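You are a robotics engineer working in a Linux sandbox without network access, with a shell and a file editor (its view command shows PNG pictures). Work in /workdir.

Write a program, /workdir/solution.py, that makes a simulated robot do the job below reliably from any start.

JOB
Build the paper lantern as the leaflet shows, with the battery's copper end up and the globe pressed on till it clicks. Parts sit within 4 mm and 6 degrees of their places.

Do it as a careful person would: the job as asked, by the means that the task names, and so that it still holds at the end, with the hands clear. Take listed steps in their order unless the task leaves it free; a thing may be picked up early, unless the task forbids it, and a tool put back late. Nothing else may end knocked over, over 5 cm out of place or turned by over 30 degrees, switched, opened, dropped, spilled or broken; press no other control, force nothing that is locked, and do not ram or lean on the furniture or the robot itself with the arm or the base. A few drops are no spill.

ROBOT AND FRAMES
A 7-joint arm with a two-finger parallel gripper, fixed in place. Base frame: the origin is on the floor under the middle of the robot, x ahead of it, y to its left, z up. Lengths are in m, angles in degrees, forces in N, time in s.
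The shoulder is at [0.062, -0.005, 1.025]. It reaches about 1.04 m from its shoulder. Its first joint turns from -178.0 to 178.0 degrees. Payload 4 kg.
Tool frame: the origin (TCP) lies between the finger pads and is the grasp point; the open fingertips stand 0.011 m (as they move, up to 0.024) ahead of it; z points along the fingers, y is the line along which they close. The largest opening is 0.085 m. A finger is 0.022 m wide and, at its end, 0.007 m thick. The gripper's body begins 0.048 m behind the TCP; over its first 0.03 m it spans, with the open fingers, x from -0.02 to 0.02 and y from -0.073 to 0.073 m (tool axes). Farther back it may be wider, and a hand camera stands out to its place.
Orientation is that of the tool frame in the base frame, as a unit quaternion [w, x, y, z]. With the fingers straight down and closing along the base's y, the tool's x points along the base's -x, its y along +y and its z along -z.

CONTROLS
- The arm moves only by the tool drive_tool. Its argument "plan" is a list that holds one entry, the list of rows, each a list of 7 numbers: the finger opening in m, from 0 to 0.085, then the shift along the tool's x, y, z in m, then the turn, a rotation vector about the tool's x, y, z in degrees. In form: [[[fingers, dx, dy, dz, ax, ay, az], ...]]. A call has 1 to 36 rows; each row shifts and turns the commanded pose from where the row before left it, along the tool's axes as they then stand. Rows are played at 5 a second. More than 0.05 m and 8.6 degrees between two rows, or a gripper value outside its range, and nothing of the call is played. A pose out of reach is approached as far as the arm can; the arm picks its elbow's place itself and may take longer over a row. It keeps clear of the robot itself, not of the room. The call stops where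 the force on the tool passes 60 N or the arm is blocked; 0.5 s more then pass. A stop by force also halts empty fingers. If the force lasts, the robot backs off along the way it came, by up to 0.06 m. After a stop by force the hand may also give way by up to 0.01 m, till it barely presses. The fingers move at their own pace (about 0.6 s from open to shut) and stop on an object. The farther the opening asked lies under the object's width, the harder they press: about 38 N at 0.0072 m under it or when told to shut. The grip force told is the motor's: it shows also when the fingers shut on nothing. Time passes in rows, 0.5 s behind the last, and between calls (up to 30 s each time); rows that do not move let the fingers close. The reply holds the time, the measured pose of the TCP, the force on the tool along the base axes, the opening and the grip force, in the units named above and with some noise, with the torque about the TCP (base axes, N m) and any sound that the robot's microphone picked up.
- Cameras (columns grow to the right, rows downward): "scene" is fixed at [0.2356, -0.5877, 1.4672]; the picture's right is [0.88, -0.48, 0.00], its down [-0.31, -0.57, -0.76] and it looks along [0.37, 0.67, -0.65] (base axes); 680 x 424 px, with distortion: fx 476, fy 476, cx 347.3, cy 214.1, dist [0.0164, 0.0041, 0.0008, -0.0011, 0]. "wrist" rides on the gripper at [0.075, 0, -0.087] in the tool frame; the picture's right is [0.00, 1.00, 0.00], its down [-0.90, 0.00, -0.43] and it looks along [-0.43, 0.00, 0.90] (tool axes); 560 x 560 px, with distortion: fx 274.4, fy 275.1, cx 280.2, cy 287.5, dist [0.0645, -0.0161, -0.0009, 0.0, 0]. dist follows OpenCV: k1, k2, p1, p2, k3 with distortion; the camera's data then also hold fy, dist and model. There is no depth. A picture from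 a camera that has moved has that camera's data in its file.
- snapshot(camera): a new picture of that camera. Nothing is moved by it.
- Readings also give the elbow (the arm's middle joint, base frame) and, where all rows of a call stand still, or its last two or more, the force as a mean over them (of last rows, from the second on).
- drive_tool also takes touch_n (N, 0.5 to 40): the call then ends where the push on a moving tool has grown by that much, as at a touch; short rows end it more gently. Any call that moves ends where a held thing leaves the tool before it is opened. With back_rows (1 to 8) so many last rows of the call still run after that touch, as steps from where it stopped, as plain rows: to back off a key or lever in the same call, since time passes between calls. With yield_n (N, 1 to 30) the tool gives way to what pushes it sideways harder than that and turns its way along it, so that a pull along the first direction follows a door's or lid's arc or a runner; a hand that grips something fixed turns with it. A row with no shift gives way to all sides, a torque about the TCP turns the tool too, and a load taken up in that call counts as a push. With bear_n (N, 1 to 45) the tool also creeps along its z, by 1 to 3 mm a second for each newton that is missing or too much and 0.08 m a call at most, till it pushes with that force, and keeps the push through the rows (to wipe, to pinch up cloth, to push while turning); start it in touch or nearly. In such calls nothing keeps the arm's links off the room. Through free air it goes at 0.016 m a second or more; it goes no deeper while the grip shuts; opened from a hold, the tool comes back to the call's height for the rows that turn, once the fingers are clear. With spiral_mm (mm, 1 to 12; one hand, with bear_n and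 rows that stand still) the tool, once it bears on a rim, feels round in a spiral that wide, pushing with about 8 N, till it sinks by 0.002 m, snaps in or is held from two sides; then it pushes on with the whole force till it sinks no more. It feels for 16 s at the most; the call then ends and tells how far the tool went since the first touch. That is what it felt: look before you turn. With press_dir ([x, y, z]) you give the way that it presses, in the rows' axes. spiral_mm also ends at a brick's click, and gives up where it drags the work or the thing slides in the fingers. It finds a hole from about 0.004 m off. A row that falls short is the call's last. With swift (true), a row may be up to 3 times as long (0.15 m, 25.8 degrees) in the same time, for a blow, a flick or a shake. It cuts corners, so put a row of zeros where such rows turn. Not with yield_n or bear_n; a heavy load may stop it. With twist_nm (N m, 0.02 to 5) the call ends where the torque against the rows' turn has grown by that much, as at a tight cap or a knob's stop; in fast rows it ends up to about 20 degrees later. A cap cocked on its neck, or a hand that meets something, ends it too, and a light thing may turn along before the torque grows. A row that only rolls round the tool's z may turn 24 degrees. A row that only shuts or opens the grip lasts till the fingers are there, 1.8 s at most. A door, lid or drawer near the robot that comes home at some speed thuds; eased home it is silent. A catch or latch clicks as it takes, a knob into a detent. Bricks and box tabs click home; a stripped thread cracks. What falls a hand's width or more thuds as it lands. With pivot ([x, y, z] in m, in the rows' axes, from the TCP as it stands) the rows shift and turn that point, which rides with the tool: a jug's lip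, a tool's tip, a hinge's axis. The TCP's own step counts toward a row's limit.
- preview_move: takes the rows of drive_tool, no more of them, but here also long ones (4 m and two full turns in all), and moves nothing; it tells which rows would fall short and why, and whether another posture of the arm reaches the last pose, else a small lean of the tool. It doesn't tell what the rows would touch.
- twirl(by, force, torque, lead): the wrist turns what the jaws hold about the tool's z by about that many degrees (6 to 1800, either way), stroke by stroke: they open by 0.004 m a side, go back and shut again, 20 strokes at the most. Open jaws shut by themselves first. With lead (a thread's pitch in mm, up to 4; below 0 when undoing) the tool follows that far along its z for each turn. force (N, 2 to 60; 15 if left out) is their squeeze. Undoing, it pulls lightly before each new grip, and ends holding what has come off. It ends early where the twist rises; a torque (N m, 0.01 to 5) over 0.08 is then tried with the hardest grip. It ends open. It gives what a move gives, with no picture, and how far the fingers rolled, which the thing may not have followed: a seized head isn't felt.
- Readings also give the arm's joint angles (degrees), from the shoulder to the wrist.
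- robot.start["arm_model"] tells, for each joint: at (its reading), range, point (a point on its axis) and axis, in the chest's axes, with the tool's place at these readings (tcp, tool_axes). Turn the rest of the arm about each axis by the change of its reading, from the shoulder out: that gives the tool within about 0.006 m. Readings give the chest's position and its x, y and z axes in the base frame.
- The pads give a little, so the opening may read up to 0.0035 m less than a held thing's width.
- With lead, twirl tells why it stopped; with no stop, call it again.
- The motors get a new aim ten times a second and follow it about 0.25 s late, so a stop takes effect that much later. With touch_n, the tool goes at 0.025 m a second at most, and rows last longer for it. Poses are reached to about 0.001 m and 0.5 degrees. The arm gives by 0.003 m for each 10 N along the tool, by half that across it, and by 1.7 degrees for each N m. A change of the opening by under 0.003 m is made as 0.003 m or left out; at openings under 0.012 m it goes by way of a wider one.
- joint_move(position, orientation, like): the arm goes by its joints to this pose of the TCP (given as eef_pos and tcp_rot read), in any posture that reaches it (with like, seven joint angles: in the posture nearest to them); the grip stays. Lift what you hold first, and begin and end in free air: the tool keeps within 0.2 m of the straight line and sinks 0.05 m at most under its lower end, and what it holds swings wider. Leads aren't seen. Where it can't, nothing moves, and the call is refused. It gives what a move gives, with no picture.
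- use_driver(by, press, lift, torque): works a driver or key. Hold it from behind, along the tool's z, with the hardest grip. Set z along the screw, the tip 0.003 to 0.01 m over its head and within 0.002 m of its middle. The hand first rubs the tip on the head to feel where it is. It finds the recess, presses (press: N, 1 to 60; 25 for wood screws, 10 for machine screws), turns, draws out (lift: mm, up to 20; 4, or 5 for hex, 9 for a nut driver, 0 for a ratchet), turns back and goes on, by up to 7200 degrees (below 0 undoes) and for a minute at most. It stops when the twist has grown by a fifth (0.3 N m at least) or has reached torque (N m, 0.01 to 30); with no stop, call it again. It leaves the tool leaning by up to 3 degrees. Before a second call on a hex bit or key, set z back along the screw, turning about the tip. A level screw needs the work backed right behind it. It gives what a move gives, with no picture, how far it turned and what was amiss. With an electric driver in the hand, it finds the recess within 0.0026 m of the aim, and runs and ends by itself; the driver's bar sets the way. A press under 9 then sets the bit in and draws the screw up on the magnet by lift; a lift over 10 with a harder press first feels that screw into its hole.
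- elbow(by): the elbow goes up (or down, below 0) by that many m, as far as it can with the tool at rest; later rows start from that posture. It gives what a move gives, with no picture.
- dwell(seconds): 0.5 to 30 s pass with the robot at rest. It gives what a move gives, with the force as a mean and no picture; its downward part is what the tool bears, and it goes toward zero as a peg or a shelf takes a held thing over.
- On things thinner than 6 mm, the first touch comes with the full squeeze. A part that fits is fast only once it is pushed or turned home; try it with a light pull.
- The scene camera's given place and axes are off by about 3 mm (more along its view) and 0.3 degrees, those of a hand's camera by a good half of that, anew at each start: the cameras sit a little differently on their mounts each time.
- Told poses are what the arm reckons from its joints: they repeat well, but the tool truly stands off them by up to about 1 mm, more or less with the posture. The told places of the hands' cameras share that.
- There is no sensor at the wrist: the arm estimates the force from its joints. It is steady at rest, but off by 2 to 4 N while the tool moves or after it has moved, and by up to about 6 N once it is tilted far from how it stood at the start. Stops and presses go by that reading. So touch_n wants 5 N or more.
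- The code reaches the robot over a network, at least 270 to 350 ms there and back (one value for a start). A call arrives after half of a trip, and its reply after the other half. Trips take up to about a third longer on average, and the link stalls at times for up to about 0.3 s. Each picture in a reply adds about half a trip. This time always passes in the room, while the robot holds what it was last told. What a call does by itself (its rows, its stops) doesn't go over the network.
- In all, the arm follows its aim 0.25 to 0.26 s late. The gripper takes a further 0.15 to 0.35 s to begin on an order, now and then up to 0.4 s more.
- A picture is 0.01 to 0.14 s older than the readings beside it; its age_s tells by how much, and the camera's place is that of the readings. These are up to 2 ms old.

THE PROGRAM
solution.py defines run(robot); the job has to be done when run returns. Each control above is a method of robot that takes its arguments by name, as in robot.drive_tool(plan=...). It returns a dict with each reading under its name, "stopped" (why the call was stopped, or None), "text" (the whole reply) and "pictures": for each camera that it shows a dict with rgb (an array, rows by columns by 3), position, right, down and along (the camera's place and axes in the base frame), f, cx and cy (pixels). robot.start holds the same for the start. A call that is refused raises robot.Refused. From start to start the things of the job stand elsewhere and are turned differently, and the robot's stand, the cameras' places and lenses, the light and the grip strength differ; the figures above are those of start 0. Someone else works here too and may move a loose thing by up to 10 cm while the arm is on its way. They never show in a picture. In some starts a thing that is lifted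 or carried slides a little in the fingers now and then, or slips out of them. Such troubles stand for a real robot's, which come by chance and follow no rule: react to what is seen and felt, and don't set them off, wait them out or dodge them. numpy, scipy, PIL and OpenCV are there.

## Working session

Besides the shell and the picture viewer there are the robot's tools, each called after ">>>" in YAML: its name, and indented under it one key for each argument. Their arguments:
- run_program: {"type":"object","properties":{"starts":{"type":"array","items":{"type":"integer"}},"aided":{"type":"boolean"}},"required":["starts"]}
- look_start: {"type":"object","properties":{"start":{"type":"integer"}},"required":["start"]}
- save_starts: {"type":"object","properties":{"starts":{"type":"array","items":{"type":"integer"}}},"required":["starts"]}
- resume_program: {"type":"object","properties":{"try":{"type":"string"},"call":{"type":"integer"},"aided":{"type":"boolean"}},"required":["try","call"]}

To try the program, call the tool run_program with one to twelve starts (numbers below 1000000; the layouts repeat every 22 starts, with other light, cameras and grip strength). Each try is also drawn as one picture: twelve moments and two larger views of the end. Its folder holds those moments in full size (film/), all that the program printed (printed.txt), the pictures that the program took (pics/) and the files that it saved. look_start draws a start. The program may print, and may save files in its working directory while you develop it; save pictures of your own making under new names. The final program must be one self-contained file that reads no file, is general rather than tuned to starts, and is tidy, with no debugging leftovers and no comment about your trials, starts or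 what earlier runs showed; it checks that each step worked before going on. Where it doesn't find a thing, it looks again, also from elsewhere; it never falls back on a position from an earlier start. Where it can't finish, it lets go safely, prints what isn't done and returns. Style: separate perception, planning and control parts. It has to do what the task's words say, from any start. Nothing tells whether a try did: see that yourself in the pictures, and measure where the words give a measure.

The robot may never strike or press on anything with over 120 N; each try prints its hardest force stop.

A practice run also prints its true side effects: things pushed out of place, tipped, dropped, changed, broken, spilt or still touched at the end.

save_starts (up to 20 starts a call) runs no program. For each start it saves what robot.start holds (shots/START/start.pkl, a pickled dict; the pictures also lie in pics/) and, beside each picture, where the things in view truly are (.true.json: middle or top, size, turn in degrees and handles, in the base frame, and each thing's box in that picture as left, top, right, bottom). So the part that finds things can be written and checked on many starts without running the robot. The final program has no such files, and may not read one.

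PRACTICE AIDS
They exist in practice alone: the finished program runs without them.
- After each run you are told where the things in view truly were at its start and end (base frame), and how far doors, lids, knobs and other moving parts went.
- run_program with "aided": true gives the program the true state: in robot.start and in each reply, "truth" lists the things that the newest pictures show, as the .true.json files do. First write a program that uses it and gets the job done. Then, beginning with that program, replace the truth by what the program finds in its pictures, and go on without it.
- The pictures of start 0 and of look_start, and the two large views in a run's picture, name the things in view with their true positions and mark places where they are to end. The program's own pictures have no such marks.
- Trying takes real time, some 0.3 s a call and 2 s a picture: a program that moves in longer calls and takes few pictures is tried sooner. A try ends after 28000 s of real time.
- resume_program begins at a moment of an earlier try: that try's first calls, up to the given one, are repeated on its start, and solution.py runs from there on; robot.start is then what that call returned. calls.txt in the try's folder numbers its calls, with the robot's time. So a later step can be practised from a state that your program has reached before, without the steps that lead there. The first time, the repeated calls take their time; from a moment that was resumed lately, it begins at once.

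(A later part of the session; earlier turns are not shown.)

```bash
cd /workdir && sed -n 420,540p src/c_vision.py && cat src/d_plan.py
```

```text
    """A part in the lantern, placed in the base's frame: where it is (pose) and where it belongs (seat)."""

    def __init__(self, shape, seat):
        super().__init__(shape, seat)
        self.seat = seat


class Scene:
    """What is known to be where: the lantern as far as it is built, the loose parts and the things to keep off."""

    def __init__(self):
        self.table, self.lantern = None, Thing(BASE.holding([]), pose(UP * ROUGH_TABLE))
        self.loose, self.stands, self.bottles = [], [], []
        self.footprints = np.zeros((0, 3))      # where things have stood, so that there surely is table

    def begin(self, table, base):
        self.table, self.lantern.pose = table, base.pose

    def things(self, *without):
        return [thing for thing in (self.lantern, *self.loose, *self.stands, *self.bottles) if thing not in without]

    def open_seats(self, joint):
        """The seats of this kind of part, in the base's frame, that are still empty."""
        taken = [member.seat for member in self.built(joint.shape)]
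        return [seat for seat in joint.seats if all(gap(seat, other)[0] > 0.01 for other in taken)]

    def waiting(self, shape):
        return [part for part in self.loose if part.shape is shape]

    def built(self, shape):
        return [member for member in self.lantern.shape.members if member.shape is shape]

    def lacking(self, held=None):
        """The kinds of parts of which one is neither in the lantern, nor in the hand, nor known to lie anywhere."""
        return [joint.shape for joint in LEAFLET if len(joint.seats) > len(self.built(joint.shape))
                + len(self.waiting(joint.shape)) + (held is not None and held.shape is joint.shape)]

    def update(self, views):
        """Checks all things against views of the whole table, and forgets those that are not where they were."""
        self.bottles = find_bottles(views, self.table)
        if not self.confirm(self.lantern, views):
            found, score = search(self.lantern.shape, views, self.table)
            if score > SURE:
                self.lantern.pose = min(BASE.twins(found.pose), key=lambda twin: gap(twin, self.lantern.pose)[1])
        for things in (self.stands, self.loose):
            things[:] = [thing for thing in things if self.confirm(thing, views) or not any(view.shows(thing) for view in views)]

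    def seek(self, views, held):
        """Searches the table for the parts that are lacking, the large ones first."""
        for shape in (FRAME, LID, PANEL, POST, HOLDER, GLOBE, BATTERY):
            if shape in RACKS and shape in self.lacking(held):
                self.seek_in_stand(shape, views)
            if shape in self.lacking(held) and shape not in RACKS:
                thing, score = search(shape, views, self.table, self.things())
                if score > SURE:
                    self.loose.append(thing)
        self.footprints = np.vstack([self.footprints] + [thing.skin() for thing in self.things()])

    def stand_for(self, shape):
        return next((stand for stand in self.stands if stand.shape is RACKS[shape][0]), None)

    def empty_slots(self, shape):
        """The poses in which a post or a panel would stand in the slots in which none is known."""
        stand = shape in RACKS and self.stand_for(shape)
        slots = [stand.pose @ seat_at(x, 0, 6) @ spin(RACKS[shape][2]) for x in SLOTS] if stand else []
        return [slot for slot in slots if all(gap(slot, part.pose)[0] > 0.015 for part in self.waiting(shape))]

    def seek_in_stand(self, shape, views):
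        if not self.stand_for(shape):
            stand, rack, _ = RACKS[shape]
            found, score = max((search(model, views, self.table, self.things()) for model in (rack, stand)[:1 + bool(self.built(shape))]),
                               key=lambda entry: entry[1])
            if score > SURE:
                self.stands.append(Thing(stand, found.pose))
        parts = [Thing(shape, slot) for slot in self.empty_slots(shape)]
        self.loose += parts
        self.loose = [part for part in self.loose if part not in parts or self.confirm(part, views, True)]

    def confirm(self, part, views, any_way_round=False):
        """Refits a thing near where it was. False if it is not there."""
        if part.shape in (POST, PANEL) and lean_of(part.pose) < 10:
            fit, score = fit_standing(part, views, self.things(part), any_way_round)
        else:
            fit, score = fit_resting(part, views, self.things(part))
        if score > SURE:
            part.pose = fit.pose
        return score > SURE

    def confirm_member(self, member, views):
        """Refits a part in the lantern. False if it is not seen to sit in its place."""
        base = self.lantern.pose
        others = [Thing(BASE.holding(m for m in self.lantern.shape.members if m is not member), base), *self.things(self.lantern)]
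        fit = refine(member.at(base @ member.pose), views, (0.5, 0.5, 0.3, 0.3, 0.3, 1), others, expected=base @ member.seat)
        distance, angle = gap(base @ member.seat, fit.pose)
        seated = edge_match(fit, views, others)[0] > SURE and distance < 0.003 and angle < 4
        if seated:
            member.pose = inverse(base) @ fit.pose
        return seated

    def guides(self, joint, seat):
        """The parts in the lantern that guide another one into this seat."""
        return [member for member in self.built(joint.guide) if length((member.seat - seat)[:2, 3]) < 0.09]

    def mouth(self, joint, seat):
        """The seat in the base frame, shifted and turned as far as the tops of its guides are off their places."""
        guides = self.guides(joint, seat)
        if not guides:
            return self.lantern.pose @ seat
        rim = circle(joint.guide.halves[:, 0].max(), 2 * joint.guide.middle[2])
        due, true = (np.vstack([carry(at, rim) for at in poses]) @ [1, 1j, 0]
                     for poses in ([guide.seat for guide in guides], [guide.pose for guide in guides]))
        turn = np.angle(np.vdot(due - due.mean(), true - true.mean()))
        shift = true.mean() - due.mean() * np.exp(1j * turn)
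        return self.lantern.pose @ pose((shift.real, shift.imag, 0), (0, 0, np.degrees(turn))) @ seat


# ======================================================================================
# Planning
# ======================================================================================

def line(start, end, step, turn):
    distance, angle = gap(start, end)
    count = max(1, int(np.ceil(max(distance / step, angle / turn))))
    return [blend(start, end, (index + 1) / count) for index in range(count)]


class Reach:
    """The arm as two links and a ball wrist, with the elbow up."""

    def __init__(self, start):
        model, chest = start["arm_model"], np.array(start["chest position"])
        shoulder, elbow, wrist = (np.array(model["point"][index]) for index in (1, 3, 5))
        self.shoulder = chest + [*model["point"][0][:2], shoulder[2]]
        self.upper, self.fore, self.hand = length(elbow - shoulder), length(wrist - elbow), length(model["tcp"] - wrist)
        self.limits = np.array(model["range"])

    def wrist(self, tool):
        return tool[:3, 3] - self.hand * tool[:3, 2] - self.shoulder

    def slack(self, tool):
        """By how much the arm could stretch farther."""
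        return self.upper + self.fore - length(self.wrist(tool))

    def joints(self, tool):
        wrist = self.wrist(tool)
        bend = np.arccos(np.clip((wrist @ wrist - self.upper ** 2 - self.fore ** 2) / (2 * self.upper * self.fore), -1, 1))
        dip = np.arctan2(np.hypot(*wrist[:2]), wrist[2]) - np.arctan2(self.fore * np.sin(bend),
                                                                     self.upper + self.fore * np.cos(bend))
        local = (spin(bearing(wrist)) @ pose(turn=(0, np.degrees(dip + bend), 0)))[:3, :3].T @ tool[:3, :3]
        twist, nod, roll = bearing(local[:, 2]), lean_of(local), bearing(local[2] * [-1, 1, 1])
        return np.array([bearing(wrist), np.degrees(dip), 0, np.degrees(bend), -twist, nod, wrapped(180 - roll)])

    def strain(self, tool):
        """How awkward a pose is for the arm: 0 in comfort, infinite out of reach."""
        slack, wrist = self.slack(tool), self.wrist(tool)
        if slack < 0.012 or np.hypot(*wrist[:2]) < 0.2 or length(wrist) < 0.27:
            return np.inf
        twist, nod, roll = np.abs(self.joints(tool)[4:])
        if nod > 108 or nod < 15 or roll > 160 or twist > 120:
            return np.inf
        excesses = np.array([0.05 - slack, 0.28 - np.hypot(*wrist[:2]), roll - 110, 30 - nod, twist - 90])
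        return excesses.clip(0) @ [12, 4, 0.01, 0.03, 0.01]

    def within(self, tool, slack=0.015):
        """The pose, drawn toward the robot or pushed from it as far as the arm needs."""
        wrist = self.wrist(tool)
        radius = np.hypot(*wrist[:2])
        farthest = np.sqrt(max((self.upper + self.fore - slack) ** 2 - wrist[2] ** 2, 0.04))
        return pose(wrist * [1, 1, 0] * (np.clip(radius, 0.2, farthest) / radius - 1)) @ tool


class Grasp:
    """The tool's pose in a part's frame, and the part's width there."""

    def __init__(self, hold, width):
        self.hold, self.width = hold, width
        self.opening = width + 0.014


@functools.lru_cache(None)
def hand_skin(opening):
    return np.vstack([hand_shape(opening).skin(), WRIST.skin()])


class Planner:
    """Chooses grasps, places and ways that the arm can reach and that keep clear of things."""

    def __init__(self, reach, scene):
        self.reach, self.scene = reach, scene

    @staticmethod
    def clearance(points, things, limit=0.03):
        """The least distance between the points and the things, counted up to limit."""
        least = limit
        for thing in things:
            near = points[np.linalg.norm(points[:, :2] - thing.middle[:2], axis=1) < 1.5 * thing.shape.radius + limit]
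            near = near[near[:, 2] < thing.place[2] + 0.2 + limit]
            least = thing.distance(near).min(initial=least) if len(near) else least
        return least

    def ceiling(self):
        """The height above which nothing is in the way."""
        return max(self.scene.lantern.place[2] + 0.156, self.scene.lantern.skin()[:, 2].max()) + 0.02

    def climb(self, tool, body, ceiling):
        """The poses from tool straight up, as far as the reach lets it be straight, till the body is over the ceiling."""
        rise = max(0.0, ceiling - carry(tool, body)[:, 2].min())
        return [self.reach.within(raised(tool, height)) for height in np.linspace(0, rise, 2 + int(rise / 0.02))[1:]]

    def route(self, start, end, body):
        """The poses from start up and across, and those down to end. The wrist rolls the way that its range allows."""
        ceiling = self.ceiling()
        up, down = self.climb(start, body, ceiling), self.climb(end, body, ceiling)[::-1]
        first, last = up[-1], down[0]
        headings = [bearing(self.reach.wrist(tool)) + wrapped(bearing(tool[:, 1]) + 90 - bearing(self.reach.wrist(tool)))
                    for tool in (first, last)]
        rest = [tool.copy() for tool in (first, last)]
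        for tool, heading in zip(rest, headings):
            tool[:3, :3] = spin(-heading)[:3, :3] @ tool[:3, :3]
        distance, angle = gap(*rest)
        count, across = 1 + int(max(distance / 0.035, (angle + abs(headings[1] - headings[0])) / 7)), []
        for share in np.linspace(0, 1, count + 1)[1:-1]:
            tool = blend(*rest, share)
            tool[:3, :3] = spin(np.interp(share, (0, 1), headings))[:3, :3] @ tool[:3, :3]
            across.append(self.reach.within(raised(tool, max(0.0, ceiling - carry(tool, body)[:, 2].min()))))
        return up + across + down[:1], down[1:] + [end]

    def viewpoint(self, place, turn=0.0, height=0.26):
        """A pose from which the camera sees a place, from about that height above the table."""
        heading = bearing(place - self.reach.shoulder) + turn
        tool = pointing((*place[:2], self.scene.table.height + height - 0.09), heading, 10)
        return self.reach.within(pose(tool[:3, 0] * [-0.05, -0.05, 0]) @ tool, 0.04)

    @staticmethod
    def grasps(part):
        """All the grasps of a part that come from above, as (cost, grasp)."""
        found = []
        for frame, width in part.shape.grips:
            if abs((part.pose @ frame)[2, 1]) > 0.3:
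                continue
            for tilt, back in itertools.product(range(-180, 180, 5), (0.0, 0.003, 0.006)):
                hold = frame @ pose(turn=(0, tilt, 0)) @ pose((0, 0, 0.011 - fingertip(width) - back))
                if (part.pose @ hold)[2, 2] < -0.3:
                    found.append((60 * back, Grasp(hold, width)))
        return found

    def awkwardness(self, tool):
        tilt = 180 - lean_of(tool)
        return self.reach.strain(tool) + tilt / 40 + (tilt / 60) ** 2 if tilt < 67 else np.inf

    def crowding(self, tool, opening, load, others, ceiling):
        """The cost of coming near other things on the way down to a pose, infinite if there is no way."""
        hand = hand_skin(round(opening, 3))
        if carry(tool, hand)[:, 2].min() < self.scene.table.height + 0.002:
            return np.inf
        cost, lantern = 0.0, [thing for thing in others if thing is self.scene.lantern]
        others = [thing for thing in others if thing not in lantern]
        for step in [tool] + self.climb(tool, np.vstack([hand, load]), ceiling):
            aside = length(step[:2, 3] - tool[:2, 3])
            room = self.clearance(carry(step, hand), others)
            if aside > 0.0005:
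                room = min(room, self.clearance(carry(step, load), others + lantern) + 0.002)
            if room < 0.003 or self.clearance(carry(step, hand), lantern) < 0.001:
                return np.inf
            cost = max(cost, 70 * (0.015 - room) + 10 * aside)
        return cost

    def best_seat(self, part, grasp, seats, ceiling, budget=np.inf):
        """The cheapest of these (cost, pose) seats for a part held by this grasp, as (cost, pose)."""
        load, best = carry(inverse(grasp.hold), part.shape.skin()), (budget, None)
        options = [(cost + self.awkwardness(seat @ grasp.hold), seat) for cost, seat in seats]
        for cost, seat in sorted(options, key=lambda entry: entry[0])[:40]:
            if cost >= best[0]:
                break
            cost += self.crowding(seat @ grasp.hold, grasp.opening, load, self.scene.things(part), ceiling)
            best = (cost, seat) if cost < best[0] else best
        return best

    def transfer(self, part, seats):
        """The best grasp for bringing a part to one of these (cost, pose) seats, or None."""
        ceiling, best, best_cost = self.ceiling(), None, np.inf
        options = [(cost + self.awkwardness(part.pose @ grasp.hold), grasp) for cost, grasp in self.grasps(part)]
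        for cost, grasp in sorted(options, key=lambda entry: entry[0]):
            if cost >= best_cost:
                break
            if part.shape.distance(carry(grasp.hold, hand_skin(round(grasp.opening, 3)))).min() < 0.001:
                continue
            load = carry(inverse(grasp.hold), part.shape.skin())
            cost += self.crowding(part.pose @ grasp.hold, grasp.opening, load, self.scene.things(part), ceiling)
            if cost < best_cost:
                more, seat = self.best_seat(part, grasp, seats, ceiling, best_cost - cost)
                if seat is not None:
                    best, best_cost = grasp, cost + more
        return best

    def free_spots(self, part, room, keep_free=(), count=14):
        """Places on the table with this much room round them, as (cost, place), well apart from each other."""
        places = self.scene.table.places(0.01)
        spans = np.linalg.norm((places - self.reach.shoulder)[:, :2], axis=1)
        free = np.min([thing.distance(places + UP * 0.012) for thing in (*self.scene.things(part), *keep_free)], 0)
        costs = 20 * np.maximum(0, room + 0.04 - free) + 2 * np.abs(spans - 0.53) + 0.5 * np.abs(places[:, 1])
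        costs[(free < room) | (Area(self.scene.footprints).margin(places) < room / 2) | (spans > 0.68)] = np.inf
        spots = []
        while len(spots) < count and costs.min() < np.inf:
            spots.append((costs.min(), places[costs.argmin()]))
            costs[np.linalg.norm(places - spots[-1][1], axis=1) < 0.045] = np.inf
        return spots

    def standing_seats(self, part):
        """Ways to stand a part on the table, as (cost, pose), off the base's way to the building place."""
        lantern, room = self.scene.lantern, 1.2 * part.shape.halves[:, :2].max() + 0.018
        way = [lantern.at(step) for step in line(lantern.pose, self.building_place(part), 0.02, 10)]
        return [(cost, pose(place) @ spin(angle)) for cost, place in self.free_spots(part, room, way) for angle in ALL_ROUND]

    def lying_seats(self, part):
        """Ways to lay a lying part elsewhere, as (cost, pose), by how well it can then be taken for standing it up."""
        halfway = [grasp for cost, grasp in self.grasps(part) if cost == 0 and abs(lean_of(grasp.hold) - 130) < 1]
        centred, ceiling, seats = pose(-np.r_[part.middle[:2], self.scene.table.height]) @ part.pose, self.ceiling(), []
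        spots = self.free_spots(part, part.shape.radius + 0.015, count=5)
        for (cost, place), angle, grasp in itertools.product(spots, range(0, 360, 30), halfway):
            seats.append(self.best_seat(part, grasp, [(cost, pose(place) @ spin(angle) @ centred)], ceiling))
        return [(cost, seat) for cost, seat in seats if seat is not None]

    def building_place(self, *ignored):
        """Where to slide the lantern so that the arm reaches over all its seats."""
        lantern, others = self.scene.lantern, self.scene.things(self.scene.lantern, *ignored)
        outline = np.array([(x, y, 12) for x in steps(78, 6) for y in steps(78, 6) if max(abs(x), abs(y)) > 77]) * MM
        room_now, options = self.clearance(carry(lantern.pose, outline), others), []
        for shift, turn in itertools.product(grid(steps(0.25, 0.01), steps(0.12, 0.01)), steps(24, 12)):
            span = length((lantern.place + shift - self.reach.shoulder)[:2])
            if 0.42 < span:
                options.append((30 * max(0.0, span - 0.565) + length(shift) + abs(turn) / 600, shift, turn))
        best, best_cost, firm = lantern.pose, np.inf, Area(self.scene.footprints)
        for cost, shift, turn in sorted(options, key=lambda entry: entry[0]):
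            if cost >= best_cost:
                break
            target = pose(shift) @ lantern.pose @ spin(turn)
            points = carry(target, outline)
            cost += 12 * (0.03 - self.clearance(points, others))
            if cost < best_cost and firm.margin(points).min() > -0.03 and all(
                    self.clearance(carry(step, outline), others) > min(0.008, room_now - 0.001)
                    for step in line(lantern.pose, target, 0.01, 5)[::-1]):
                best, best_cost = target, cost
        return best
```

```bash
cd /workdir && cat src/e_control.py src/f_job.py
```

```text
# ======================================================================================
# Control
# ======================================================================================

class Arm:
    """Moves the tool and keeps track of the pose that it was last told to take (aim)."""

    def __init__(self, robot):
        self.robot = robot
        self._note(robot.start)
        self.aim, self.width = self.pose.copy(), min(0.085, self.opening)
        self.camera = Camera(robot.start["pictures"]["wrist"], self.pose)

    def _note(self, reply):
        w, x, y, z = reply["tcp_rot"]
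        self.pose = pose(reply["eef_pos"], np.degrees(Rotation.from_quat([x, y, z, w]).as_rotvec()))
        self.opening, self.force = reply["opening"], np.array(reply["force"])
        self.joints, self.text, self.stopped = np.array(reply["joint angles"]), reply["text"], reply["stopped"]

    def _call(self, name, **arguments):
        try:
            return getattr(self.robot, name)(**arguments)
        except self.robot.Refused as refusal:
            raise Trouble(f"the robot refused a move ({refusal})") from refusal

    def follow(self, path, rest=0, **options):
        """Plays these poses, one a row, and then rests for so many rows. False if it ended early."""
        path = [step for a, b in zip([self.aim, *path], path) for step in line(a, b, 0.045, 8)] + [path[-1]] * rest
        for first in range(0, len(path), 36):
            part = [self.aim] + path[first:first + 36]
            rows = [[self.width, *map(float, twist_of(inverse(a) @ b))] for a, b in zip(part, part[1:])]
            self._note(self._call("drive_tool", plan=[rows], **options))
            if self.stopped or "out of reach" in self.text:
                passed = [blend(a, b, share) for a, b in zip(part, part[1:]) for share in np.linspace(0, 1, 9)]
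                self.aim = min(passed, key=lambda other: np.dot(gap(other, self.pose), (1, 0.002)))
                return False
            self.aim = part[-1]
        return True

    def move(self, target, step=0.03, turn=6.0, rest=0, **options):
        """Goes straight to a pose, by at most step and turn a row."""
        return self.follow(line(self.aim, target, step, turn), rest, **options)

    def jump(self, target, like):
        """Goes to a pose by the joints, into the posture like."""
        x, y, z, w = map(float, Rotation.from_matrix(target[:3, :3]).as_quat())
        self._note(self._call("joint_move", position=target[:3, 3].tolist(), orientation=[w, x, y, z], like=like.tolist()))
        self.aim = self.pose.copy() if self.stopped else target

    def grip(self, width):
        self.width = float(width)
        self.follow([self.aim])

    def look(self):
        picture = self._call("snapshot", camera="wrist")["pictures"]["wrist"]
        return View(picture, self.camera, self.pose, self.opening)

    def anchor(self):
        """Takes the pose that the free tool has come to rest in for its aim, since the two drift apart."""
        self.aim = self.pose.copy()

    @property
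    def lag(self):
        """How far the tool stands above its aim, held up by what it bears on."""
        return self.pose[2, 3] - self.aim[2, 3]

    @property
    def swivel(self):
        """How far the elbow has drifted to one side."""
        return abs(self.joints[2])

    @property
    def clicked(self):
        return any(sound in self.text.partition("heard:")[2] for sound in ("snap", "click"))



# ======================================================================================
# The job
# ======================================================================================

OVERVIEW = [((0.43, 0.33, 1.12), 20, 10), ((0.56, 0.26, 1.08), 35, 22), ((0.58, 0.04, 1.08), 0, 22),
            ((0.54, -0.18, 1.08), -30, 20), ((0.43, -0.18, 1.10), -10, 0), ((0.45, 0.05, 1.10), 0, -5)]
SECOND_LOOK = [((0.52, 0.36, 1.08), -50, 5), ((0.66, 0.20, 1.08), -40, 12), ((0.68, -0.02, 1.08), 50, 12),
               ((0.64, -0.22, 1.08), 40, 10), ((0.48, -0.32, 1.08), 30, 5), ((0.46, 0.0, 1.08), 0, -8)]
ROUND_THE_BASE = [(0.21, -135, -10), (0.22, -45, 25), (0.24, 45, 10), (0.26, 135, -10)]     # height, turn, tilt
HOPS = np.array([(0, 0), (0, 0), (0.8, 0), (-0.8, 0), (0, 0.8), (0, -0.8), (0, 0), (1.6, 0), (-1.6, 0), (0.8, 0.8),
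                 (-0.8, -0.8), (-0.8, 0.8), (0.8, -0.8), (0, 1.6), (0, -1.6), (2.4, 0), (-2.4, 0)]) * MM
HOVER = 0.016                           # how far over its seat's rim a part is held for lining up
SETBACKS = 5                            # how often the mounting of one part may go wrong


class BadGrip(Trouble):
    """The part cannot be mounted the way it is held."""


class Job:
    """Builds the lantern step by step, looking before and after each."""

    def __init__(self, robot):
        self.arm, self.reach, self.scene = Arm(robot), Reach(robot.start), Scene()
        self.planner = Planner(self.reach, self.scene)
        self.held = self.grasp = None       # the part in the fingers, placed in the tool frame, and how it was taken

    # ---- looking ----

    def survey(self):
        """Finds the table and the base, calibrates the camera on the base, and finds all the other things."""
        first = pointing(*OVERVIEW[0])
        self.arm.jump(first, self.reach.joints(first))
        for stations in (OVERVIEW, SECOND_LOOK, OVERVIEW):
            views = self.look_from(pointing(*station) for station in stations)
            base, score = search(BASE, views, Table(views, ROUGH_TABLE))
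            if score < SURE:
                continue
            outward = bearing(base.place - self.reach.shoulder)
            close = self.look_from(pointing(base.place + UP * height, outward + turn, tilt) for height, turn, tilt in ROUND_THE_BASE)
            base = calibrate(self.arm.camera, base, views + close)
            if min(edge_match(base, [view])[0] for view in close) > SURE:
                self.scene.begin(Table(views + close, base.place[2]), base)
                return self.take_stock(views + close)
        raise Trouble("the base is not to be found")

    def take_stock(self, views=None):
        """Looks over the whole table, and again from elsewhere while a part is missing."""
        views = views or self.look_from(pointing(*station) for station in OVERVIEW)
        self.scene.update(views)
        self.scene.seek(views, self.held)
        if self.scene.lacking(self.held):
            self.scene.seek(self.look_from(pointing(*station) for station in SECOND_LOOK), self.held)

    def look(self):
        """Takes a picture, and notes how the held part now lies in the fingers."""
        self.arm.anchor()
        view = self.arm.look()
        if self.held:
            self.check_grip()
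            fit, score, has_slid = fit_held(self.held, inverse(self.grasp.hold), view)
            if score > SURE:
                self.held = fit
                if has_slid:
                    self.grasp.hold = inverse(fit.pose)
            view.cover(self.held)
        return view

    def look_from(self, tools):
        views = []
        for tool in tools:
            self.travel(self.reach.within(tool, 0.03))
            views.append(self.look())
        return views

    def look_at(self, place, turns, height=0.3):
        return self.look_from(self.planner.viewpoint(place, turn, height) for turn in turns)

    def sight(self, thing):
        """Refits a thing in a new picture, if that shows enough of it."""
        view = self.look()
        if view.shows(thing) and not self.scene.confirm(thing, [view]):
            raise Trouble(f"the {thing.shape.name} is no longer where it was")
        return view

    def check_grip(self):
        if self.held and self.arm.opening < self.grasp.width - 0.0042:
            name, self.held = self.held.shape.name, None
            raise Trouble(f"the {name} is not in the fingers")

    # ---- moving ----

    def glide(self, path, rest=3):
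        """Follows a path through free air."""
        arrived = self.arm.follow(path, rest)
        self.check_grip()
        if not arrived:
            raise Trouble("the arm did not get to where it was going")

    def travel(self, target, toward=None):
        """Goes over all things to a pose. Before a long way down toward a thing, it looks whether that is still there."""
        arm, body = self.arm, hand_skin(round(max(self.arm.opening, self.arm.width), 3))
        if self.held:
            body = np.vstack([body, self.held.skin()])
        if arm.swivel > (60 if self.held else 35):
            self.glide(self.planner.climb(arm.aim, body, self.planner.ceiling() + 0.07), 1)
            arm.jump(arm.aim, self.reach.joints(arm.aim))
        across, down = self.planner.route(arm.aim, self.reach.within(target), body)
        if toward and len(down) > 3:
            self.glide(across)
            self.sight(toward)
            across = []
        self.glide(across + down)

    def rise(self, height, step=0.01):
        self.glide(line(self.arm.aim, self.reach.within(raised(self.arm.aim, height)), step, 6))

    def close_in(self, thing, hold, opening):
        """Brings the open fingers round a thing, looking from above it and again before they shut."""
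        arm = self.arm
        arm.grip(opening)
        self.travel(raised(thing.pose @ hold, 0.04), thing)
        self.sight(thing)
        arm.move(self.reach.within(raised(thing.pose @ hold, 0.036)), rest=1)
        if not arm.move(thing.pose @ hold, 0.005, rest=2, touch_n=9):
            self.rise(0.02)
            raise Trouble(f"the fingers met something on the way to the {thing.shape.name}")
        self.sight(thing)
        if gap(arm.aim, thing.pose @ hold)[0] > 0.0008:
            arm.move(thing.pose @ hold, 0.002, 2, rest=2)

    def take(self, part, grasp):
        """Picks up a loose part."""
        arm = self.arm
        self.close_in(part, grasp.hold, grasp.opening)
        arm.grip(0.0)
        off = twist_of(inverse(part.pose @ grasp.hold) @ arm.pose) * [1, 0, 1, 0, 1, 0]     # the pads centre the rest
        grasp.hold = grasp.hold @ pose(off[:3], off[3:])
        self.held, self.grasp = part.at(inverse(grasp.hold)), grasp
        self.scene.loose.remove(part)
        self.check_grip()
        self.rise(0.03, 0.008)
        if part.shape not in RACKS:         # it shows best against the bare table
            self.look()
            grasp.hold = inverse(self.held.pose)

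    def release(self):
        self.arm.grip(self.grasp.opening)
        self.held = None
        self.rise(0.04)

    def choose_seat(self, seats):
        grasp = Grasp(inverse(self.held.pose), self.grasp.width)
        seat = self.planner.best_seat(self.held, grasp, seats, self.planner.ceiling())[1]
        if seat is None:
            raise BadGrip(f"the {self.held.shape.name} cannot be put in place as it is held")
        return seat

    def set_down(self, seats):
        """Puts the held part down at one of these (cost, pose) seats, and lets go once it is felt to stand there."""
        arm, seat = self.arm, self.choose_seat(seats)
        self.travel(raised(seat @ inverse(self.held.pose), 0.035))
        self.look()
        tool = seat @ inverse(self.held.pose)
        arm.move(raised(tool, 0.032), 0.005, 2, rest=2)
        touched = not (arm.move(raised(tool, 0.008), 0.004, touch_n=7) and arm.move(raised(tool, -0.008), 0.001, touch_n=5))
        self.check_grip()
        if not touched or arm.pose[2, 3] > tool[2, 3] + 0.008:
            self.rise(0.03)
            raise Trouble(f"the {self.held.shape.name} does not come to stand where it should")
        part = self.held.at(seat)
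        self.scene.loose.append(part)
        self.release()
        self.sight(part)
        return part

    def put_away(self):
        """Frees the hand: the held part goes back into its stand, or onto a free spot."""
        slots = [(0.0, twin) for slot in self.scene.empty_slots(self.held.shape) for twin in self.held.shape.twins(slot)]
        self.set_down(slots if self.held.shape is PANEL else self.planner.standing_seats(self.held))

    def stand_up(self, part):
        """Sets a lying part upright on a free spot; where that cannot be done at once, it is first laid elsewhere."""
        for _ in range(3):
            for seats_for in (self.planner.standing_seats, self.planner.lying_seats):
                seats = seats_for(part)
                grasp = self.planner.transfer(part, seats)
                if grasp:
                    self.take(part, grasp)
                    part = self.set_down(seats)
                    break
            if lean_of(part.pose) < 10:
                return part
            if not grasp or not self.scene.confirm(part, self.look_at(part.middle, (-50, 50))):
                break
        raise Trouble(f"there is no way to stand the {part.shape.name} up")

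    def draw_near(self):
        """Slides the base, by the holder in its socket, to where the arm reaches over it."""
        arm, scene, holder = self.arm, self.scene, self.scene.built(HOLDER)[0]
        target = self.planner.building_place()
        if gap(target, scene.lantern.pose)[0] < 0.012:
            return
        self.grasp = self.planner.transfer(holder.at(scene.lantern.pose @ holder.pose), [(0, target @ holder.pose)])
        if self.grasp is None:
            raise Trouble("the base is out of reach")
        hold = holder.pose @ self.grasp.hold
        self.close_in(scene.lantern, hold, self.grasp.opening)
        arm.grip(0.0)
        arm.move(target @ hold, 0.005, 2, rest=2, touch_n=20)
        reached = arm.pose @ inverse(hold)
        scene.lantern.pose = pose((*reached[:2, 3], scene.table.height), (0, 0, bearing(reached[:, 0])))
        self.release()
        if not self.inspect(holder):
            raise Trouble("the base did not come along")

    # ---- building ----

    def open_seats(self, joint):
        """The empty seats of this kind of part as (cost, pose) in the base frame, with all their equal turns."""
        return [(0.0, twin) for seat in self.scene.open_seats(joint) for twin in joint.shape.twins(self.scene.lantern.pose @ seat)]

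    def sight_seat(self, joint, seat):
        """Refits the lantern, and the posts if they guide the part, in a new picture."""
        view = self.sight(self.scene.lantern)
        if joint.guide is POST:
            for post in self.scene.guides(joint, seat):
                self.scene.confirm_member(post, [view])

    def line_up(self, joint, seat, hop):
        """Brings the held part just over its seat by sight; returns the tool's pose with the part seated."""
        arm, scene = self.arm, self.scene
        for _ in range(4):
            if joint.shape is FRAME:        # it hides the lantern
                self.look()
            else:
                self.sight_seat(joint, seat)
            tool = scene.mouth(joint, seat) @ inverse(self.held.pose)
            distance, angle = gap(arm.aim, raised(tool, joint.depth + HOVER))
            if distance < 0.0025 and angle < 1.5:
                break
            self.glide(line(arm.aim, self.reach.within(raised(tool, joint.depth + HOVER)), 0.004, 2))
        tool = pose(spin(bearing(tool[:, 1]) + 90)[:3, :2] @ hop) @ tool
        arm.move(raised(tool, joint.depth + 0.004), 0.003, rest=3, touch_n=9)
        arm.anchor()
        return tool

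    def lower(self, joint, tool):
        """Lets the lined-up part down into its seat. False if it is held up at the rim or on the way."""
        arm = self.arm
        arm.move(raised(tool, joint.depth + 0.001), rest=1)
        for height, step in ((joint.depth - 0.004, 0.001), (joint.depth - 0.012, 0.002), (0.003, 0.004), (-0.003, 0.001)):
            if height < arm.aim[2, 3] - tool[2, 3] - 0.001 and (height > 0.002 or step < 0.002):
                if not arm.move(raised(tool, height), step, rest=2, touch_n=7) or arm.lag > 0.0015:
                    break
        self.check_grip()
        return arm.pose[2, 3] - tool[2, 3] < min(0.008, joint.depth - 0.0035)

    def insert(self, joint):
        """Puts the held part into an empty seat, trying a little to each side if it meets the rim."""
        arm, lantern = self.arm, self.scene.lantern
        seat = inverse(lantern.pose) @ self.choose_seat(self.open_seats(joint))

        def over_seat():
            return raised(lantern.pose @ seat @ inverse(self.held.pose), joint.depth + HOVER)

        if joint.shape is FRAME:
            self.travel(raised(over_seat() @ pose((-0.11, 0, 0)), 0.02))
            self.sight_seat(joint, seat)
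        self.travel(over_seat(), lantern)
        for hop in HOPS:
            tool = self.line_up(joint, seat, hop)
            if self.lower(joint, tool):
                arm.move(raised(arm.aim, max(0.0, arm.lag - 0.001)), 0.004, rest=1)
                return seat
            self.glide(line(arm.aim, self.reach.within(raised(tool, joint.depth + HOVER)), 0.005, 6))
        raise BadGrip(f"the {joint.shape.name} does not go in")

    def press(self, globe):
        """Pushes on the globe's top with the fingertips, harder and harder. False if it does not click."""
        arm, lantern = self.arm, self.scene.lantern
        self.rise(0.02)
        arm.grip(0.02)
        self.sight(lantern)
        tool = pointing(carry(lantern.pose @ globe.seat, GLOBE.top + UP * fingertip(0.02)), bearing(arm.aim[:, 1]) + 90)
        self.glide(line(arm.aim, raised(tool, 0.014), 0.005, 2))
        arm.anchor()
        arm.move(raised(tool, 0.011), 0.002, rest=1)
        arm.move(raised(tool, -0.006), 0.002, touch_n=5)
        for _ in range(14):
            drift = (arm.pose - tool)[:3, 3] * [1, 1, 0]
            arm.move(pose(-drift / 2) @ raised(arm.aim, -0.003), 0.001, rest=2)
            if arm.clicked or arm.force[2] > 42:
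                break
        clicked = arm.clicked
        self.glide(line(arm.aim, raised(tool, 0.03), 0.006, 2))
        return clicked

    def inspect(self, member):
        """Whether a part is seen to sit in its place, if need be from the sides."""
        scene, views = self.scene, [self.look()]
        for turns in ((), (-60, 60)):
            views += self.look_at(scene.lantern.place, turns, 0.34)
            if scene.confirm(scene.lantern, views) and scene.confirm_member(member, views):
                return True
        return False

    def fetch(self, joint):
        """Picks up a part of this kind in such a way that it can go into one of its seats."""
        scene = self.scene
        if not scene.waiting(joint.shape):
            raise Trouble(f"the {joint.shape.name} is not to be found")
        part = min(scene.waiting(joint.shape), key=lambda thing: length(thing.place - self.reach.shoulder))
        if lean_of(part.pose) > 10:
            part = self.stand_up(part)
        if joint.shape is GLOBE:
            self.draw_near()
        if joint.shape is POST and not scene.confirm(part, self.look_at(part.place, (-50, 50)), any_way_round=True):
            raise Trouble("the post is no longer where it was")
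        grasp = self.planner.transfer(part, self.open_seats(joint))
        if grasp is None:
            raise Trouble(f"there is no way to bring the {part.shape.name} to its seat")
        self.take(part, grasp)

    def mount(self, joint):
        """Brings one part of this kind into the lantern and checks that it sits there."""
        members = self.scene.lantern.shape.members
        if not self.held:
            self.fetch(joint)
        member = Member(joint.shape, self.insert(joint))
        members.append(member)
        self.release()
        if joint.shape is GLOBE and not (self.press(member) or self.press(member)):
            members.remove(member)
            self.scene.loose.append(member.at(self.scene.lantern.pose @ member.seat))
            raise Trouble("the globe does not click")
        if not self.inspect(member):
            members.remove(member)
            raise Trouble(f"the {member.shape.name} is not seen in its place")

    def persist(self, joint):
        """Mounts one more part of this kind, taking stock anew after each setback."""
        wanted, trouble = len(self.scene.built(joint.shape)) + 1, None
        for _ in range(SETBACKS + 1):
            try:
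                if trouble:
                    self.take_stock()
                if self.held and isinstance(trouble, BadGrip):
                    self.put_away()
                if len(self.scene.built(joint.shape)) < wanted:
                    self.mount(joint)
                return
            except Trouble as setback:
                trouble = setback
        raise trouble

    def build(self):
        self.survey()
        for joint in LEAFLET:
            while self.scene.open_seats(joint):
                self.persist(joint)
        views = self.look_at(self.scene.lantern.place, (-50, 50), 0.38)
        self.scene.confirm(self.scene.lantern, views)
        for member in self.scene.built(FRAME) + self.scene.built(LID):
            if not self.scene.confirm_member(member, views):
                raise Trouble(f"the {member.shape.name} is not seen in its place at the end")

    def give_up(self):
        """Lets go of what is held, on the table, and takes the hand clear."""
        with contextlib.suppress(Trouble):
            if self.held:
                self.put_away()
        with contextlib.suppress(Trouble):
            if self.held:
                place = self.planner.free_spots(self.held, 0.0)[0][1]
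                self.travel(pointing(place + UP * 0.2, bearing(place - self.reach.shoulder)))
                self.arm.move(raised(self.arm.aim, -0.19), 0.005, touch_n=6)
                self.release()
        with contextlib.suppress(Trouble):
            self.travel(pointing(*OVERVIEW[-1]))


def run(robot):
    job = Job(robot)
    try:
        job.build()
        print("The lantern is built.")
    except Trouble as trouble:
        job.give_up()
        missing = [joint.shape.name for joint in LEAFLET for _ in job.scene.open_seats(joint)]
        print(f"Not finished, since {trouble}. Not in place: {', '.join(missing) or 'see above'}.")
```

```bash
cd /workdir && cat dev/x_log.py dev/off.py dev/s.sh dev/t18.py dev/t19.py dev/t20.py dev/build.sh dev/ed.py dev/mont.py; ls; ls tries 2>/dev/null | tail -20
```

```text
# ---- development only ----
import pickle, time, traceback, sys
np.set_printoptions(precision=2, suppress=True, linewidth=200)
_LOG = open('dbg.txt', 'w', buffering=1); _calls = []; _state = dict(t=0, pic=0, truth=None)
def dbg(*a): print(f"[{len(_calls)} t{_state['t']:.0f} p{_state['pic']}]", *a, file=_LOG)
def tw(m): return twist_of(m) * [1e3, 1e3, 1e3, 1, 1, 1]
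class Recorder:
    def __init__(self, robot): self.robot, self.start, self.Refused = robot, robot.start, robot.Refused
    def __getattr__(self, name):
        def call(**kw):
            try: r = getattr(self.robot, name)(**kw)
            except self.Refused as e:
                _calls.append((name, kw, str(e))); dbg('REFUSED', name, e); raise
            _calls.append((name, kw, r)); _state['t'] = r.get('t', _state['t'])
            if name == 'snapshot': _state['pic'] += 1; _state['truth'] = r.get('truth')
            else:
                odd = [l for l in r['text'].split('\n') if any(w in l.lower() for w in ('sound', 'click', 'thud', 'left the', 'reach', 'heard'))]
                if r['stopped'] and 'as much as was asked' not in r['stopped'] or odd: dbg('   stop:', (r['stopped'] or '')[:100], 'z', r['eef_pos'][2], *[o[:150] for o in odd])
            return r
        return call
def _wrap(owner, name, show):
    old = getattr(owner, name) if owner else globals()[name]
    def new(*a, **k):
        t0 = time.time(); r = old(*a, **k); s = show(r, *a, **k)
        if s is not None: dbg(name, s, f'({time.time()-t0:.0f}s)' if time.time() - t0 > 3 else '')
        return r
    setattr(owner, name, new) if owner else globals().__setitem__(name, new)
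def _tool(T): return f"{T[:3,3].round(3).tolist()} head {bearing(T[:,1])+90:.0f} tilt {180-lean_of(T):.0f}"
_wrap(None, 'search', lambda r, sh, *a, **k: f"{sh.name} {r[1]:.2f} " + (f"{r[0].middle.round(3).tolist()} lean {lean_of(r[0].pose):.0f}" if r[0] else '') if r[1] < 0.5 or _state['pic'] > 10 else None)
_wrap(None, 'calibrate', lambda r, c, t, v: f"{tw(c.error)} z {r.place[2]:.4f} {edge_match(r,v)}")
_wrap(None, 'find_bottles', lambda r, *a: [b.place[:2].round(3).tolist() for b in r])
def _ov(tag, v, things, others=(), size=450, pad=16):
    uv = np.vstack([v.outline(t, others)[1] for t in things])
    if not len(uv): return
    c = (uv.min(0) + uv.max(0)) / 2; h = (uv.max(0) - uv.min(0)).max() / 2 + pad
    k = size / (2 * h); M = np.array([[k, 0, -k * (c[0] - h)], [0, k, -k * (c[1] - h)]])
    im = cv2.warpAffine(v.image.astype(np.uint8)[..., ::-1].copy(), M, (size, size), flags=cv2.INTER_CUBIC)
    for p in uv @ M[:, :2].T + M[:, 2]: cv2.circle(im, tuple((p * 16).astype(int).tolist()), 14, (0, 255, 0), -1, cv2.LINE_AA, 4)
    cv2.imwrite(f"ov_{_state['pic']:03d}_{tag.replace(' ','')}.jpg", im)
def _m(m): return ' '.join(f'{x:.1f}' for x in tw(m))
def _fit(tag, r, p, v, others=(), world=None):
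    _ov(tag + p.shape.name, v[-1], [world or r[0]], others)
    d = gap(p.pose, r[0].pose); _state.setdefault('scores', {}).setdefault(tag + p.shape.name, []).append(round(float(r[1]), 2))
    if d[0] > 0.0012 or d[1] > 1.2 or r[1] < 0.5: return f"{p.shape.name} {r[1]:.2f} moved {_m(inverse(p.pose)@r[0].pose)}"
def _held(r, h, e, v):
    _state.setdefault('held', []).append((_state['pic'], h.shape.name, e.copy(), r[0].pose.copy(), r[1], r[2]))
    _ov('held' + h.shape.name, v, [r[0].at(v.tool @ r[0].pose)]); _state.setdefault('scores', {}).setdefault('held' + h.shape.name, []).append(round(float(r[1]), 2))
    d = r[0].pose @ inverse(e); p = pose((0, 0, 0.012))
    if r[2] or r[1] < 0.5: return f"{h.shape.name} {r[1]:.2f} by {_m(inverse(p) @ d @ p)}" + ' SLID' * int(r[2])
_wrap(None, 'fit_held', _held)
_wrap(None, 'fit_standing', lambda r, p, v, o, *a, **k: _fit('', r, p, v, o) if len(v) < 5 or r[1] < 0.45 else None)
_wrap(None, 'fit_resting', lambda r, p, v, o: _fit('', r, p, v, o))
def _member(r, s, m, v):
    rest = Thing(BASE.holding(x for x in s.lantern.shape.members if x is not m), s.lantern.pose); t = m.at(s.lantern.pose @ m.pose)
    caller = sys._getframe(2).f_code.co_name
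    if caller != 'sight_seat' or not r:
        _ov('member' + m.shape.name, v[-1], [t], [rest])
        return f"{m.shape.name} {r} {edge_match(t, v, [rest])[0]:.2f} {_m(inverse(m.seat) @ m.pose)}"
_wrap(Scene, 'confirm_member', _member)
_wrap(Job, 'lower', lambda r, s, j, t: f"{j.shape.name} {r} at {_m(inverse(t) @ s.arm.pose)} F {s.arm.force}")
_wrap(Job, 'press', lambda r, s, t: f"{r}")
_wrap(Arm, 'jump', lambda r, s, *a: f"{s.joints}" if _state['pic'] else None)
_wrap(Planner, 'transfer', lambda r, s, p, *a, **k: f"{p.shape.name} " + (_tool(p.pose @ r.hold) if r else 'NONE'))
_wrap(Planner, 'building_place', lambda r, s, *a: f"{s.scene.lantern.place.round(3).tolist()} by {tw(inverse(s.scene.lantern.pose)@r)} span {length((r[:3,3]-s.reach.shoulder)[:2]):.3f}")
_wrap(Job, 'choose_seat', lambda r, s, *a: _tool(r @ inverse(s.held.pose)))
_wrap(Arm, 'grip', lambda r, s, w: f"{s.opening*1e3:.1f}" if w == 0 else None)
_oldinit = Trouble.__init__
Trouble.__init__ = lambda self, *a: (dbg('TROUBLE', *a), _oldinit(self, *a))[1]
_run = run
def run(robot):
    t0 = time.time()
    try: _run(Recorder(robot))
    except Exception: dbg(traceback.format_exc()); print(traceback.format_exc()[-400:])
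    finally:
        dbg('end', round(time.time() - t0), {k: min(v) for k, v in _state.get('scores', {}).items()})
        if type(robot).__name__ != 'Replay':
            for c in _calls:
                if c[0] == 'snapshot':
                    for p in c[2]['pictures'].values(): p['rgb'] = cv2.imencode('.png', p['rgb'])[1]
            pickle.dump(dict(start=robot.start, calls=_calls, held=_state.get('held')), open('log.pkl', 'wb'))
import pickle,sys,time,numpy as np,cv2,subprocess,glob,importlib.util
sys.path.insert(0,'/workdir/dev')
from mont import mont
src=''.join(open(f).read() for f in sorted(glob.glob('/workdir/src/[a-z]_*.py')))
open('/tmp/sol_off.py','w').write(src)
exec(compile(src,'/tmp/sol_off.py','exec'),globals())
np.set_printoptions(precision=3,suppress=True,linewidth=170)
NAMES={'lantern base':BASE,'lamp holder':HOLDER,'battery':BATTERY,'top frame':FRAME,'lantern lid':LID,'grooved post':POST,'paper panel':PANEL,'lamp globe':GLOBE}
def true_things(truth):
    out=[]
    for t in truth:
        if t['name'] in NAMES and t['name']!='lamp globe':
            out.append(Thing(NAMES[t['name']],pose([*t['centre'][:2],t['foot_top_z'][0]],(0,0,t['yaw']))))
    return out
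def load(s,run='007'):
    d=pickle.load(open(f'/workdir/runs/{run}_start{s}/log.pkl','rb'))
    cam=Camera(d['log'][0]['pic'],d['log'][0]['pose'])
    views=[View(l['pic'],cam,l['pose'],l['opening']) for l in d['log']]
    truth={}
    for tr in [l['truth'] for l in d['log']]+[d['start']['truth']]:
        for t in tr or []:
            truth.setdefault((t['name'],tuple(np.round(t['centre'],2))),t)
    return cam,views,list(truth.values()),d
def overlay(v,things,size=400,pad=14,others=(),whole=False,dots=True):
    px=[v.outline(t,others)[1] for t in things]; uv=np.vstack(px)
    if len(uv)==0: return np.zeros((size,size,3),np.uint8)
    c=(uv.min(0)+uv.max(0))/2; h=(uv.max(0)-uv.min(0)).max()/2+pad
    if whole: c=np.array([280,280]);h=280
    k=size/(2*h); M=np.array([[k,0,-k*(c[0]-h)],[0,k,-k*(c[1]-h)]])
    im=cv2.warpAffine(np.clip(v.image,0,255).astype(np.uint8)[...,::-1].copy(),M,(size,size),flags=cv2.INTER_CUBIC)
    if dots:
        for p in uv@M[:,:2].T+M[:,2]: cv2.circle(im,tuple((p*16).astype(int).tolist()),15,(0,255,0),-1,cv2.LINE_AA,4)
    return im

import os
def P(r):
    w,x,y,z=r['tcp_rot']; return pose(r['eef_pos'],np.degrees(Rotation.from_quat([x,y,z,w]).as_rotvec()))
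class Run:
    """views of a logged run, with the calibrated camera; view(k) counts pictures from 1"""
    def __init__(s,name):
        s.dir=f'/workdir/runs/{name}'; s.d=pickle.load(open(s.dir+'/log.pkl','rb')); s.shots=[]; last=s.d['start']
        for i,(n,kw,r) in enumerate(s.d['calls']):
            if n=='snapshot': s.shots.append((r,last,i))
            elif not isinstance(r,str): last=r
        s.cam=Camera(s.d['start']['pictures']['wrist'],P(s.d['start']))
        f=s.dir+'/cal.pkl'
        if not os.path.exists(f):
            vs=[s.view(k) for k in range(1,11)]; base=search(BASE,vs[:6],Table(vs[:6],0.74))[0]; base=calibrate(s.cam,base,vs)
            pickle.dump((s.cam.told,s.cam.drift,s.cam.error,base.pose),open(f,'wb'))
        s.cam.told,s.cam.drift,s.cam.error,s.base=pickle.load(open(f,'rb'))
        t=[t for t in s.truth(7) or [] if t['name']=='lantern base']
        s.bias=np.r_[s.base[:2,3]-t[0]['centre'][:2],s.base[2,3]-0.74] if t else np.zeros(3)
    def view(s,k):
        r,last,i=s.shots[k-1]; p=r['pictures']['wrist']
        return View(dict(p,rgb=cv2.imdecode(p['rgb'],1)),s.cam,P(last),last['opening'])
    def truth(s,k): return s.shots[k-1][0].get('truth')
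    def reading(s,k): return s.shots[k-1][1]
#!/bin/bash
# s.sh RUN START [n]: the unusual lines of a run's log
grep -vE "calibrate|find_bottles|grip [0-9]|choose_seat|transfer [a-z ]* \[|(lower [a-z ]*|press) True|confirm_member [a-z ]* True|building_place|heard: snap" /workdir/runs/$1_start$2/dbg.txt | cut -c1-${4:-150} | head -${3:-30}
exec(open('/workdir/dev/off.py').read())
d=pickle.load(open('/workdir/runs/'+sys.argv[1]+'/log.pkl','rb'))
p0=None
for i in range(int(sys.argv[2])-1,int(sys.argv[3])):
    n,kw,r=d['calls'][i]
    if isinstance(r,str): print(i+1,n,r); continue
    if n=='snapshot':
        print(i+1,'snap',[(t['centre'],t['foot_top_z']) for t in r.get('truth') or [] if t['name']==(sys.argv[4] if len(sys.argv)>4 else '')]); continue
    p=np.array(r['eef_pos']); p0=p if p0 is None else p0
    print(i+1,((p-p0)*1e3)[:2].round(1),p[2],r['force'],f"{r['opening']*1e3:.1f}",r['grasp_force'],(r['stopped'] or '')[:30],r['text'].partition('heard:')[2][:20].strip())
exec(open('/workdir/dev/off.py').read())
SH={j.shape.name:j.shape for j in LEAFLET}; TN={v:k for k,v in NAMES.items()}
for run in sys.argv[2:]:
    R=Run(run); prev=None
    for k,name,e,f,sc,sl in R.d['held']:
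        if name!=sys.argv[1]: continue
        v=R.view(k); sh=SH[name]
        if prev is not None and k-prev[0]==1:
            e=prev[1]; n+=1
            if n>1 or k>90 and run=='013_start25': prev=(k,e,prev[2]); continue
        else: n=0
        t0=time.time(); fit,sc,sl=fit_held(Thing(sh,e),e,v); w=fit.at(v.tool@fit.pose)
        t=min([t for t in R.truth(k) if t['name']==TN[sh]],key=lambda t:length(t['centre']-w.middle),default=None)
        p=pose((0,0,0.012)); d=twist_of(inverse(p)@fit.pose@inverse(e)@p)*[1e3,1e3,1e3,1,1,1]
        print(run,k,f'{sc:.2f}',int(sl),d.round(1),'err',((w.middle-R.bias-t['centre'])*1e3).round(1) if t else None,f"lean {lean_of(w.pose):.1f} h {(t['foot_top_z'][1]-t['foot_top_z'][0])*1e3:.0f}" if t else '',f'{time.time()-t0:.1f}s')
        prev=(k,fit.pose if sl else e,v.tool[:2,3])
exec(open('/workdir/dev/off.py').read())
SH={j.shape.name:j.shape for j in LEAFLET}; ims=[]
for a in sys.argv[1:]:
    run,k=a.split(':'); R=Run(run); k=int(k)
    _,name,e,f,sc,sl=[h for h in R.d['held'] if h[0]==k][0]; v=R.view(k); fit=fit_held(Thing(SH[name],e),e,v)[0]
    th=Thing(SH[name],v.tool@e); im=overlay(v,[th],620,14,dots=False)
    uv=v.outline(th)[1]; c=(uv.min(0)+uv.max(0))/2; h=(uv.max(0)-uv.min(0)).max()/2+14; kk=620/(2*h)
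    for t,col in ((th,(0,255,0)),(fit.at(v.tool@fit.pose),(255,0,0))):
        for p in (v.outline(t)[1]-c+h)*kk: cv2.circle(im,tuple((p*16).astype(int).tolist()),14,col,-1,cv2.LINE_AA,4)
    ims.append(im[:,160:460]); print(a,180-lean_of(v.tool),e[:3,3])
cv2.imwrite('/tmp/m.png',np.hstack(ims))
#!/bin/bash
# usage: build.sh [extra files appended for development]
cd /workdir; cat src/[a-z]_*.py "$@" > solution.py; python3 -m py_compile solution.py
def sub(path, old, new):
    path='/workdir/src/'+path if '/' not in path else path
    s=open(path).read(); assert s.count(old)==1,(path,old[:60],s.count(old)); open(path,'w').write(s.replace(old,new))
def block(path, start, end, new):
    """replaces from start up to (not including) end"""
    path='/workdir/src/'+path if '/' not in path else path
    s=open(path).read(); assert s.count(start)==1,(path,start,s.count(start)); i=s.index(start); j=s.index(end,i+1) if end else len(s)
    open(path,'w').write(s[:i]+new+s[j:])
import cv2,numpy as np,sys
def mont(files,out,cols=3,scale=1.0,crop=None):
    ims=[]
    for f in files:
        im=cv2.imread(f) if isinstance(f,str) else f
        if crop: im=im[crop[1]:crop[3],crop[0]:crop[2]]
        if scale!=1: im=cv2.resize(im,None,fx=scale,fy=scale,interpolation=cv2.INTER_CUBIC if scale>1 else cv2.INTER_AREA)
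        im=im.copy()
        if isinstance(f,str): cv2.putText(im,f.split('/')[-1][:-4],(3,14),0,0.5,(0,255,0),1)
        ims.append(im)
    h=max(i.shape[0] for i in ims); w=max(i.shape[1] for i in ims)
    ims=[cv2.copyMakeBorder(i,0,h-i.shape[0],0,w-i.shape[1],0) for i in ims]
    while len(ims)%cols: ims.append(np.zeros_like(ims[0]))
    cv2.imwrite(out,np.vstack([np.hstack(ims[i:i+cols]) for i in range(0,len(ims),cols)]))
if __name__=='__main__':
    mont(sys.argv[4:],sys.argv[1],int(sys.argv[2]),float(sys.argv[3]))
__pycache__
dev
pics
runs
shots
solution.py
src
start0
```

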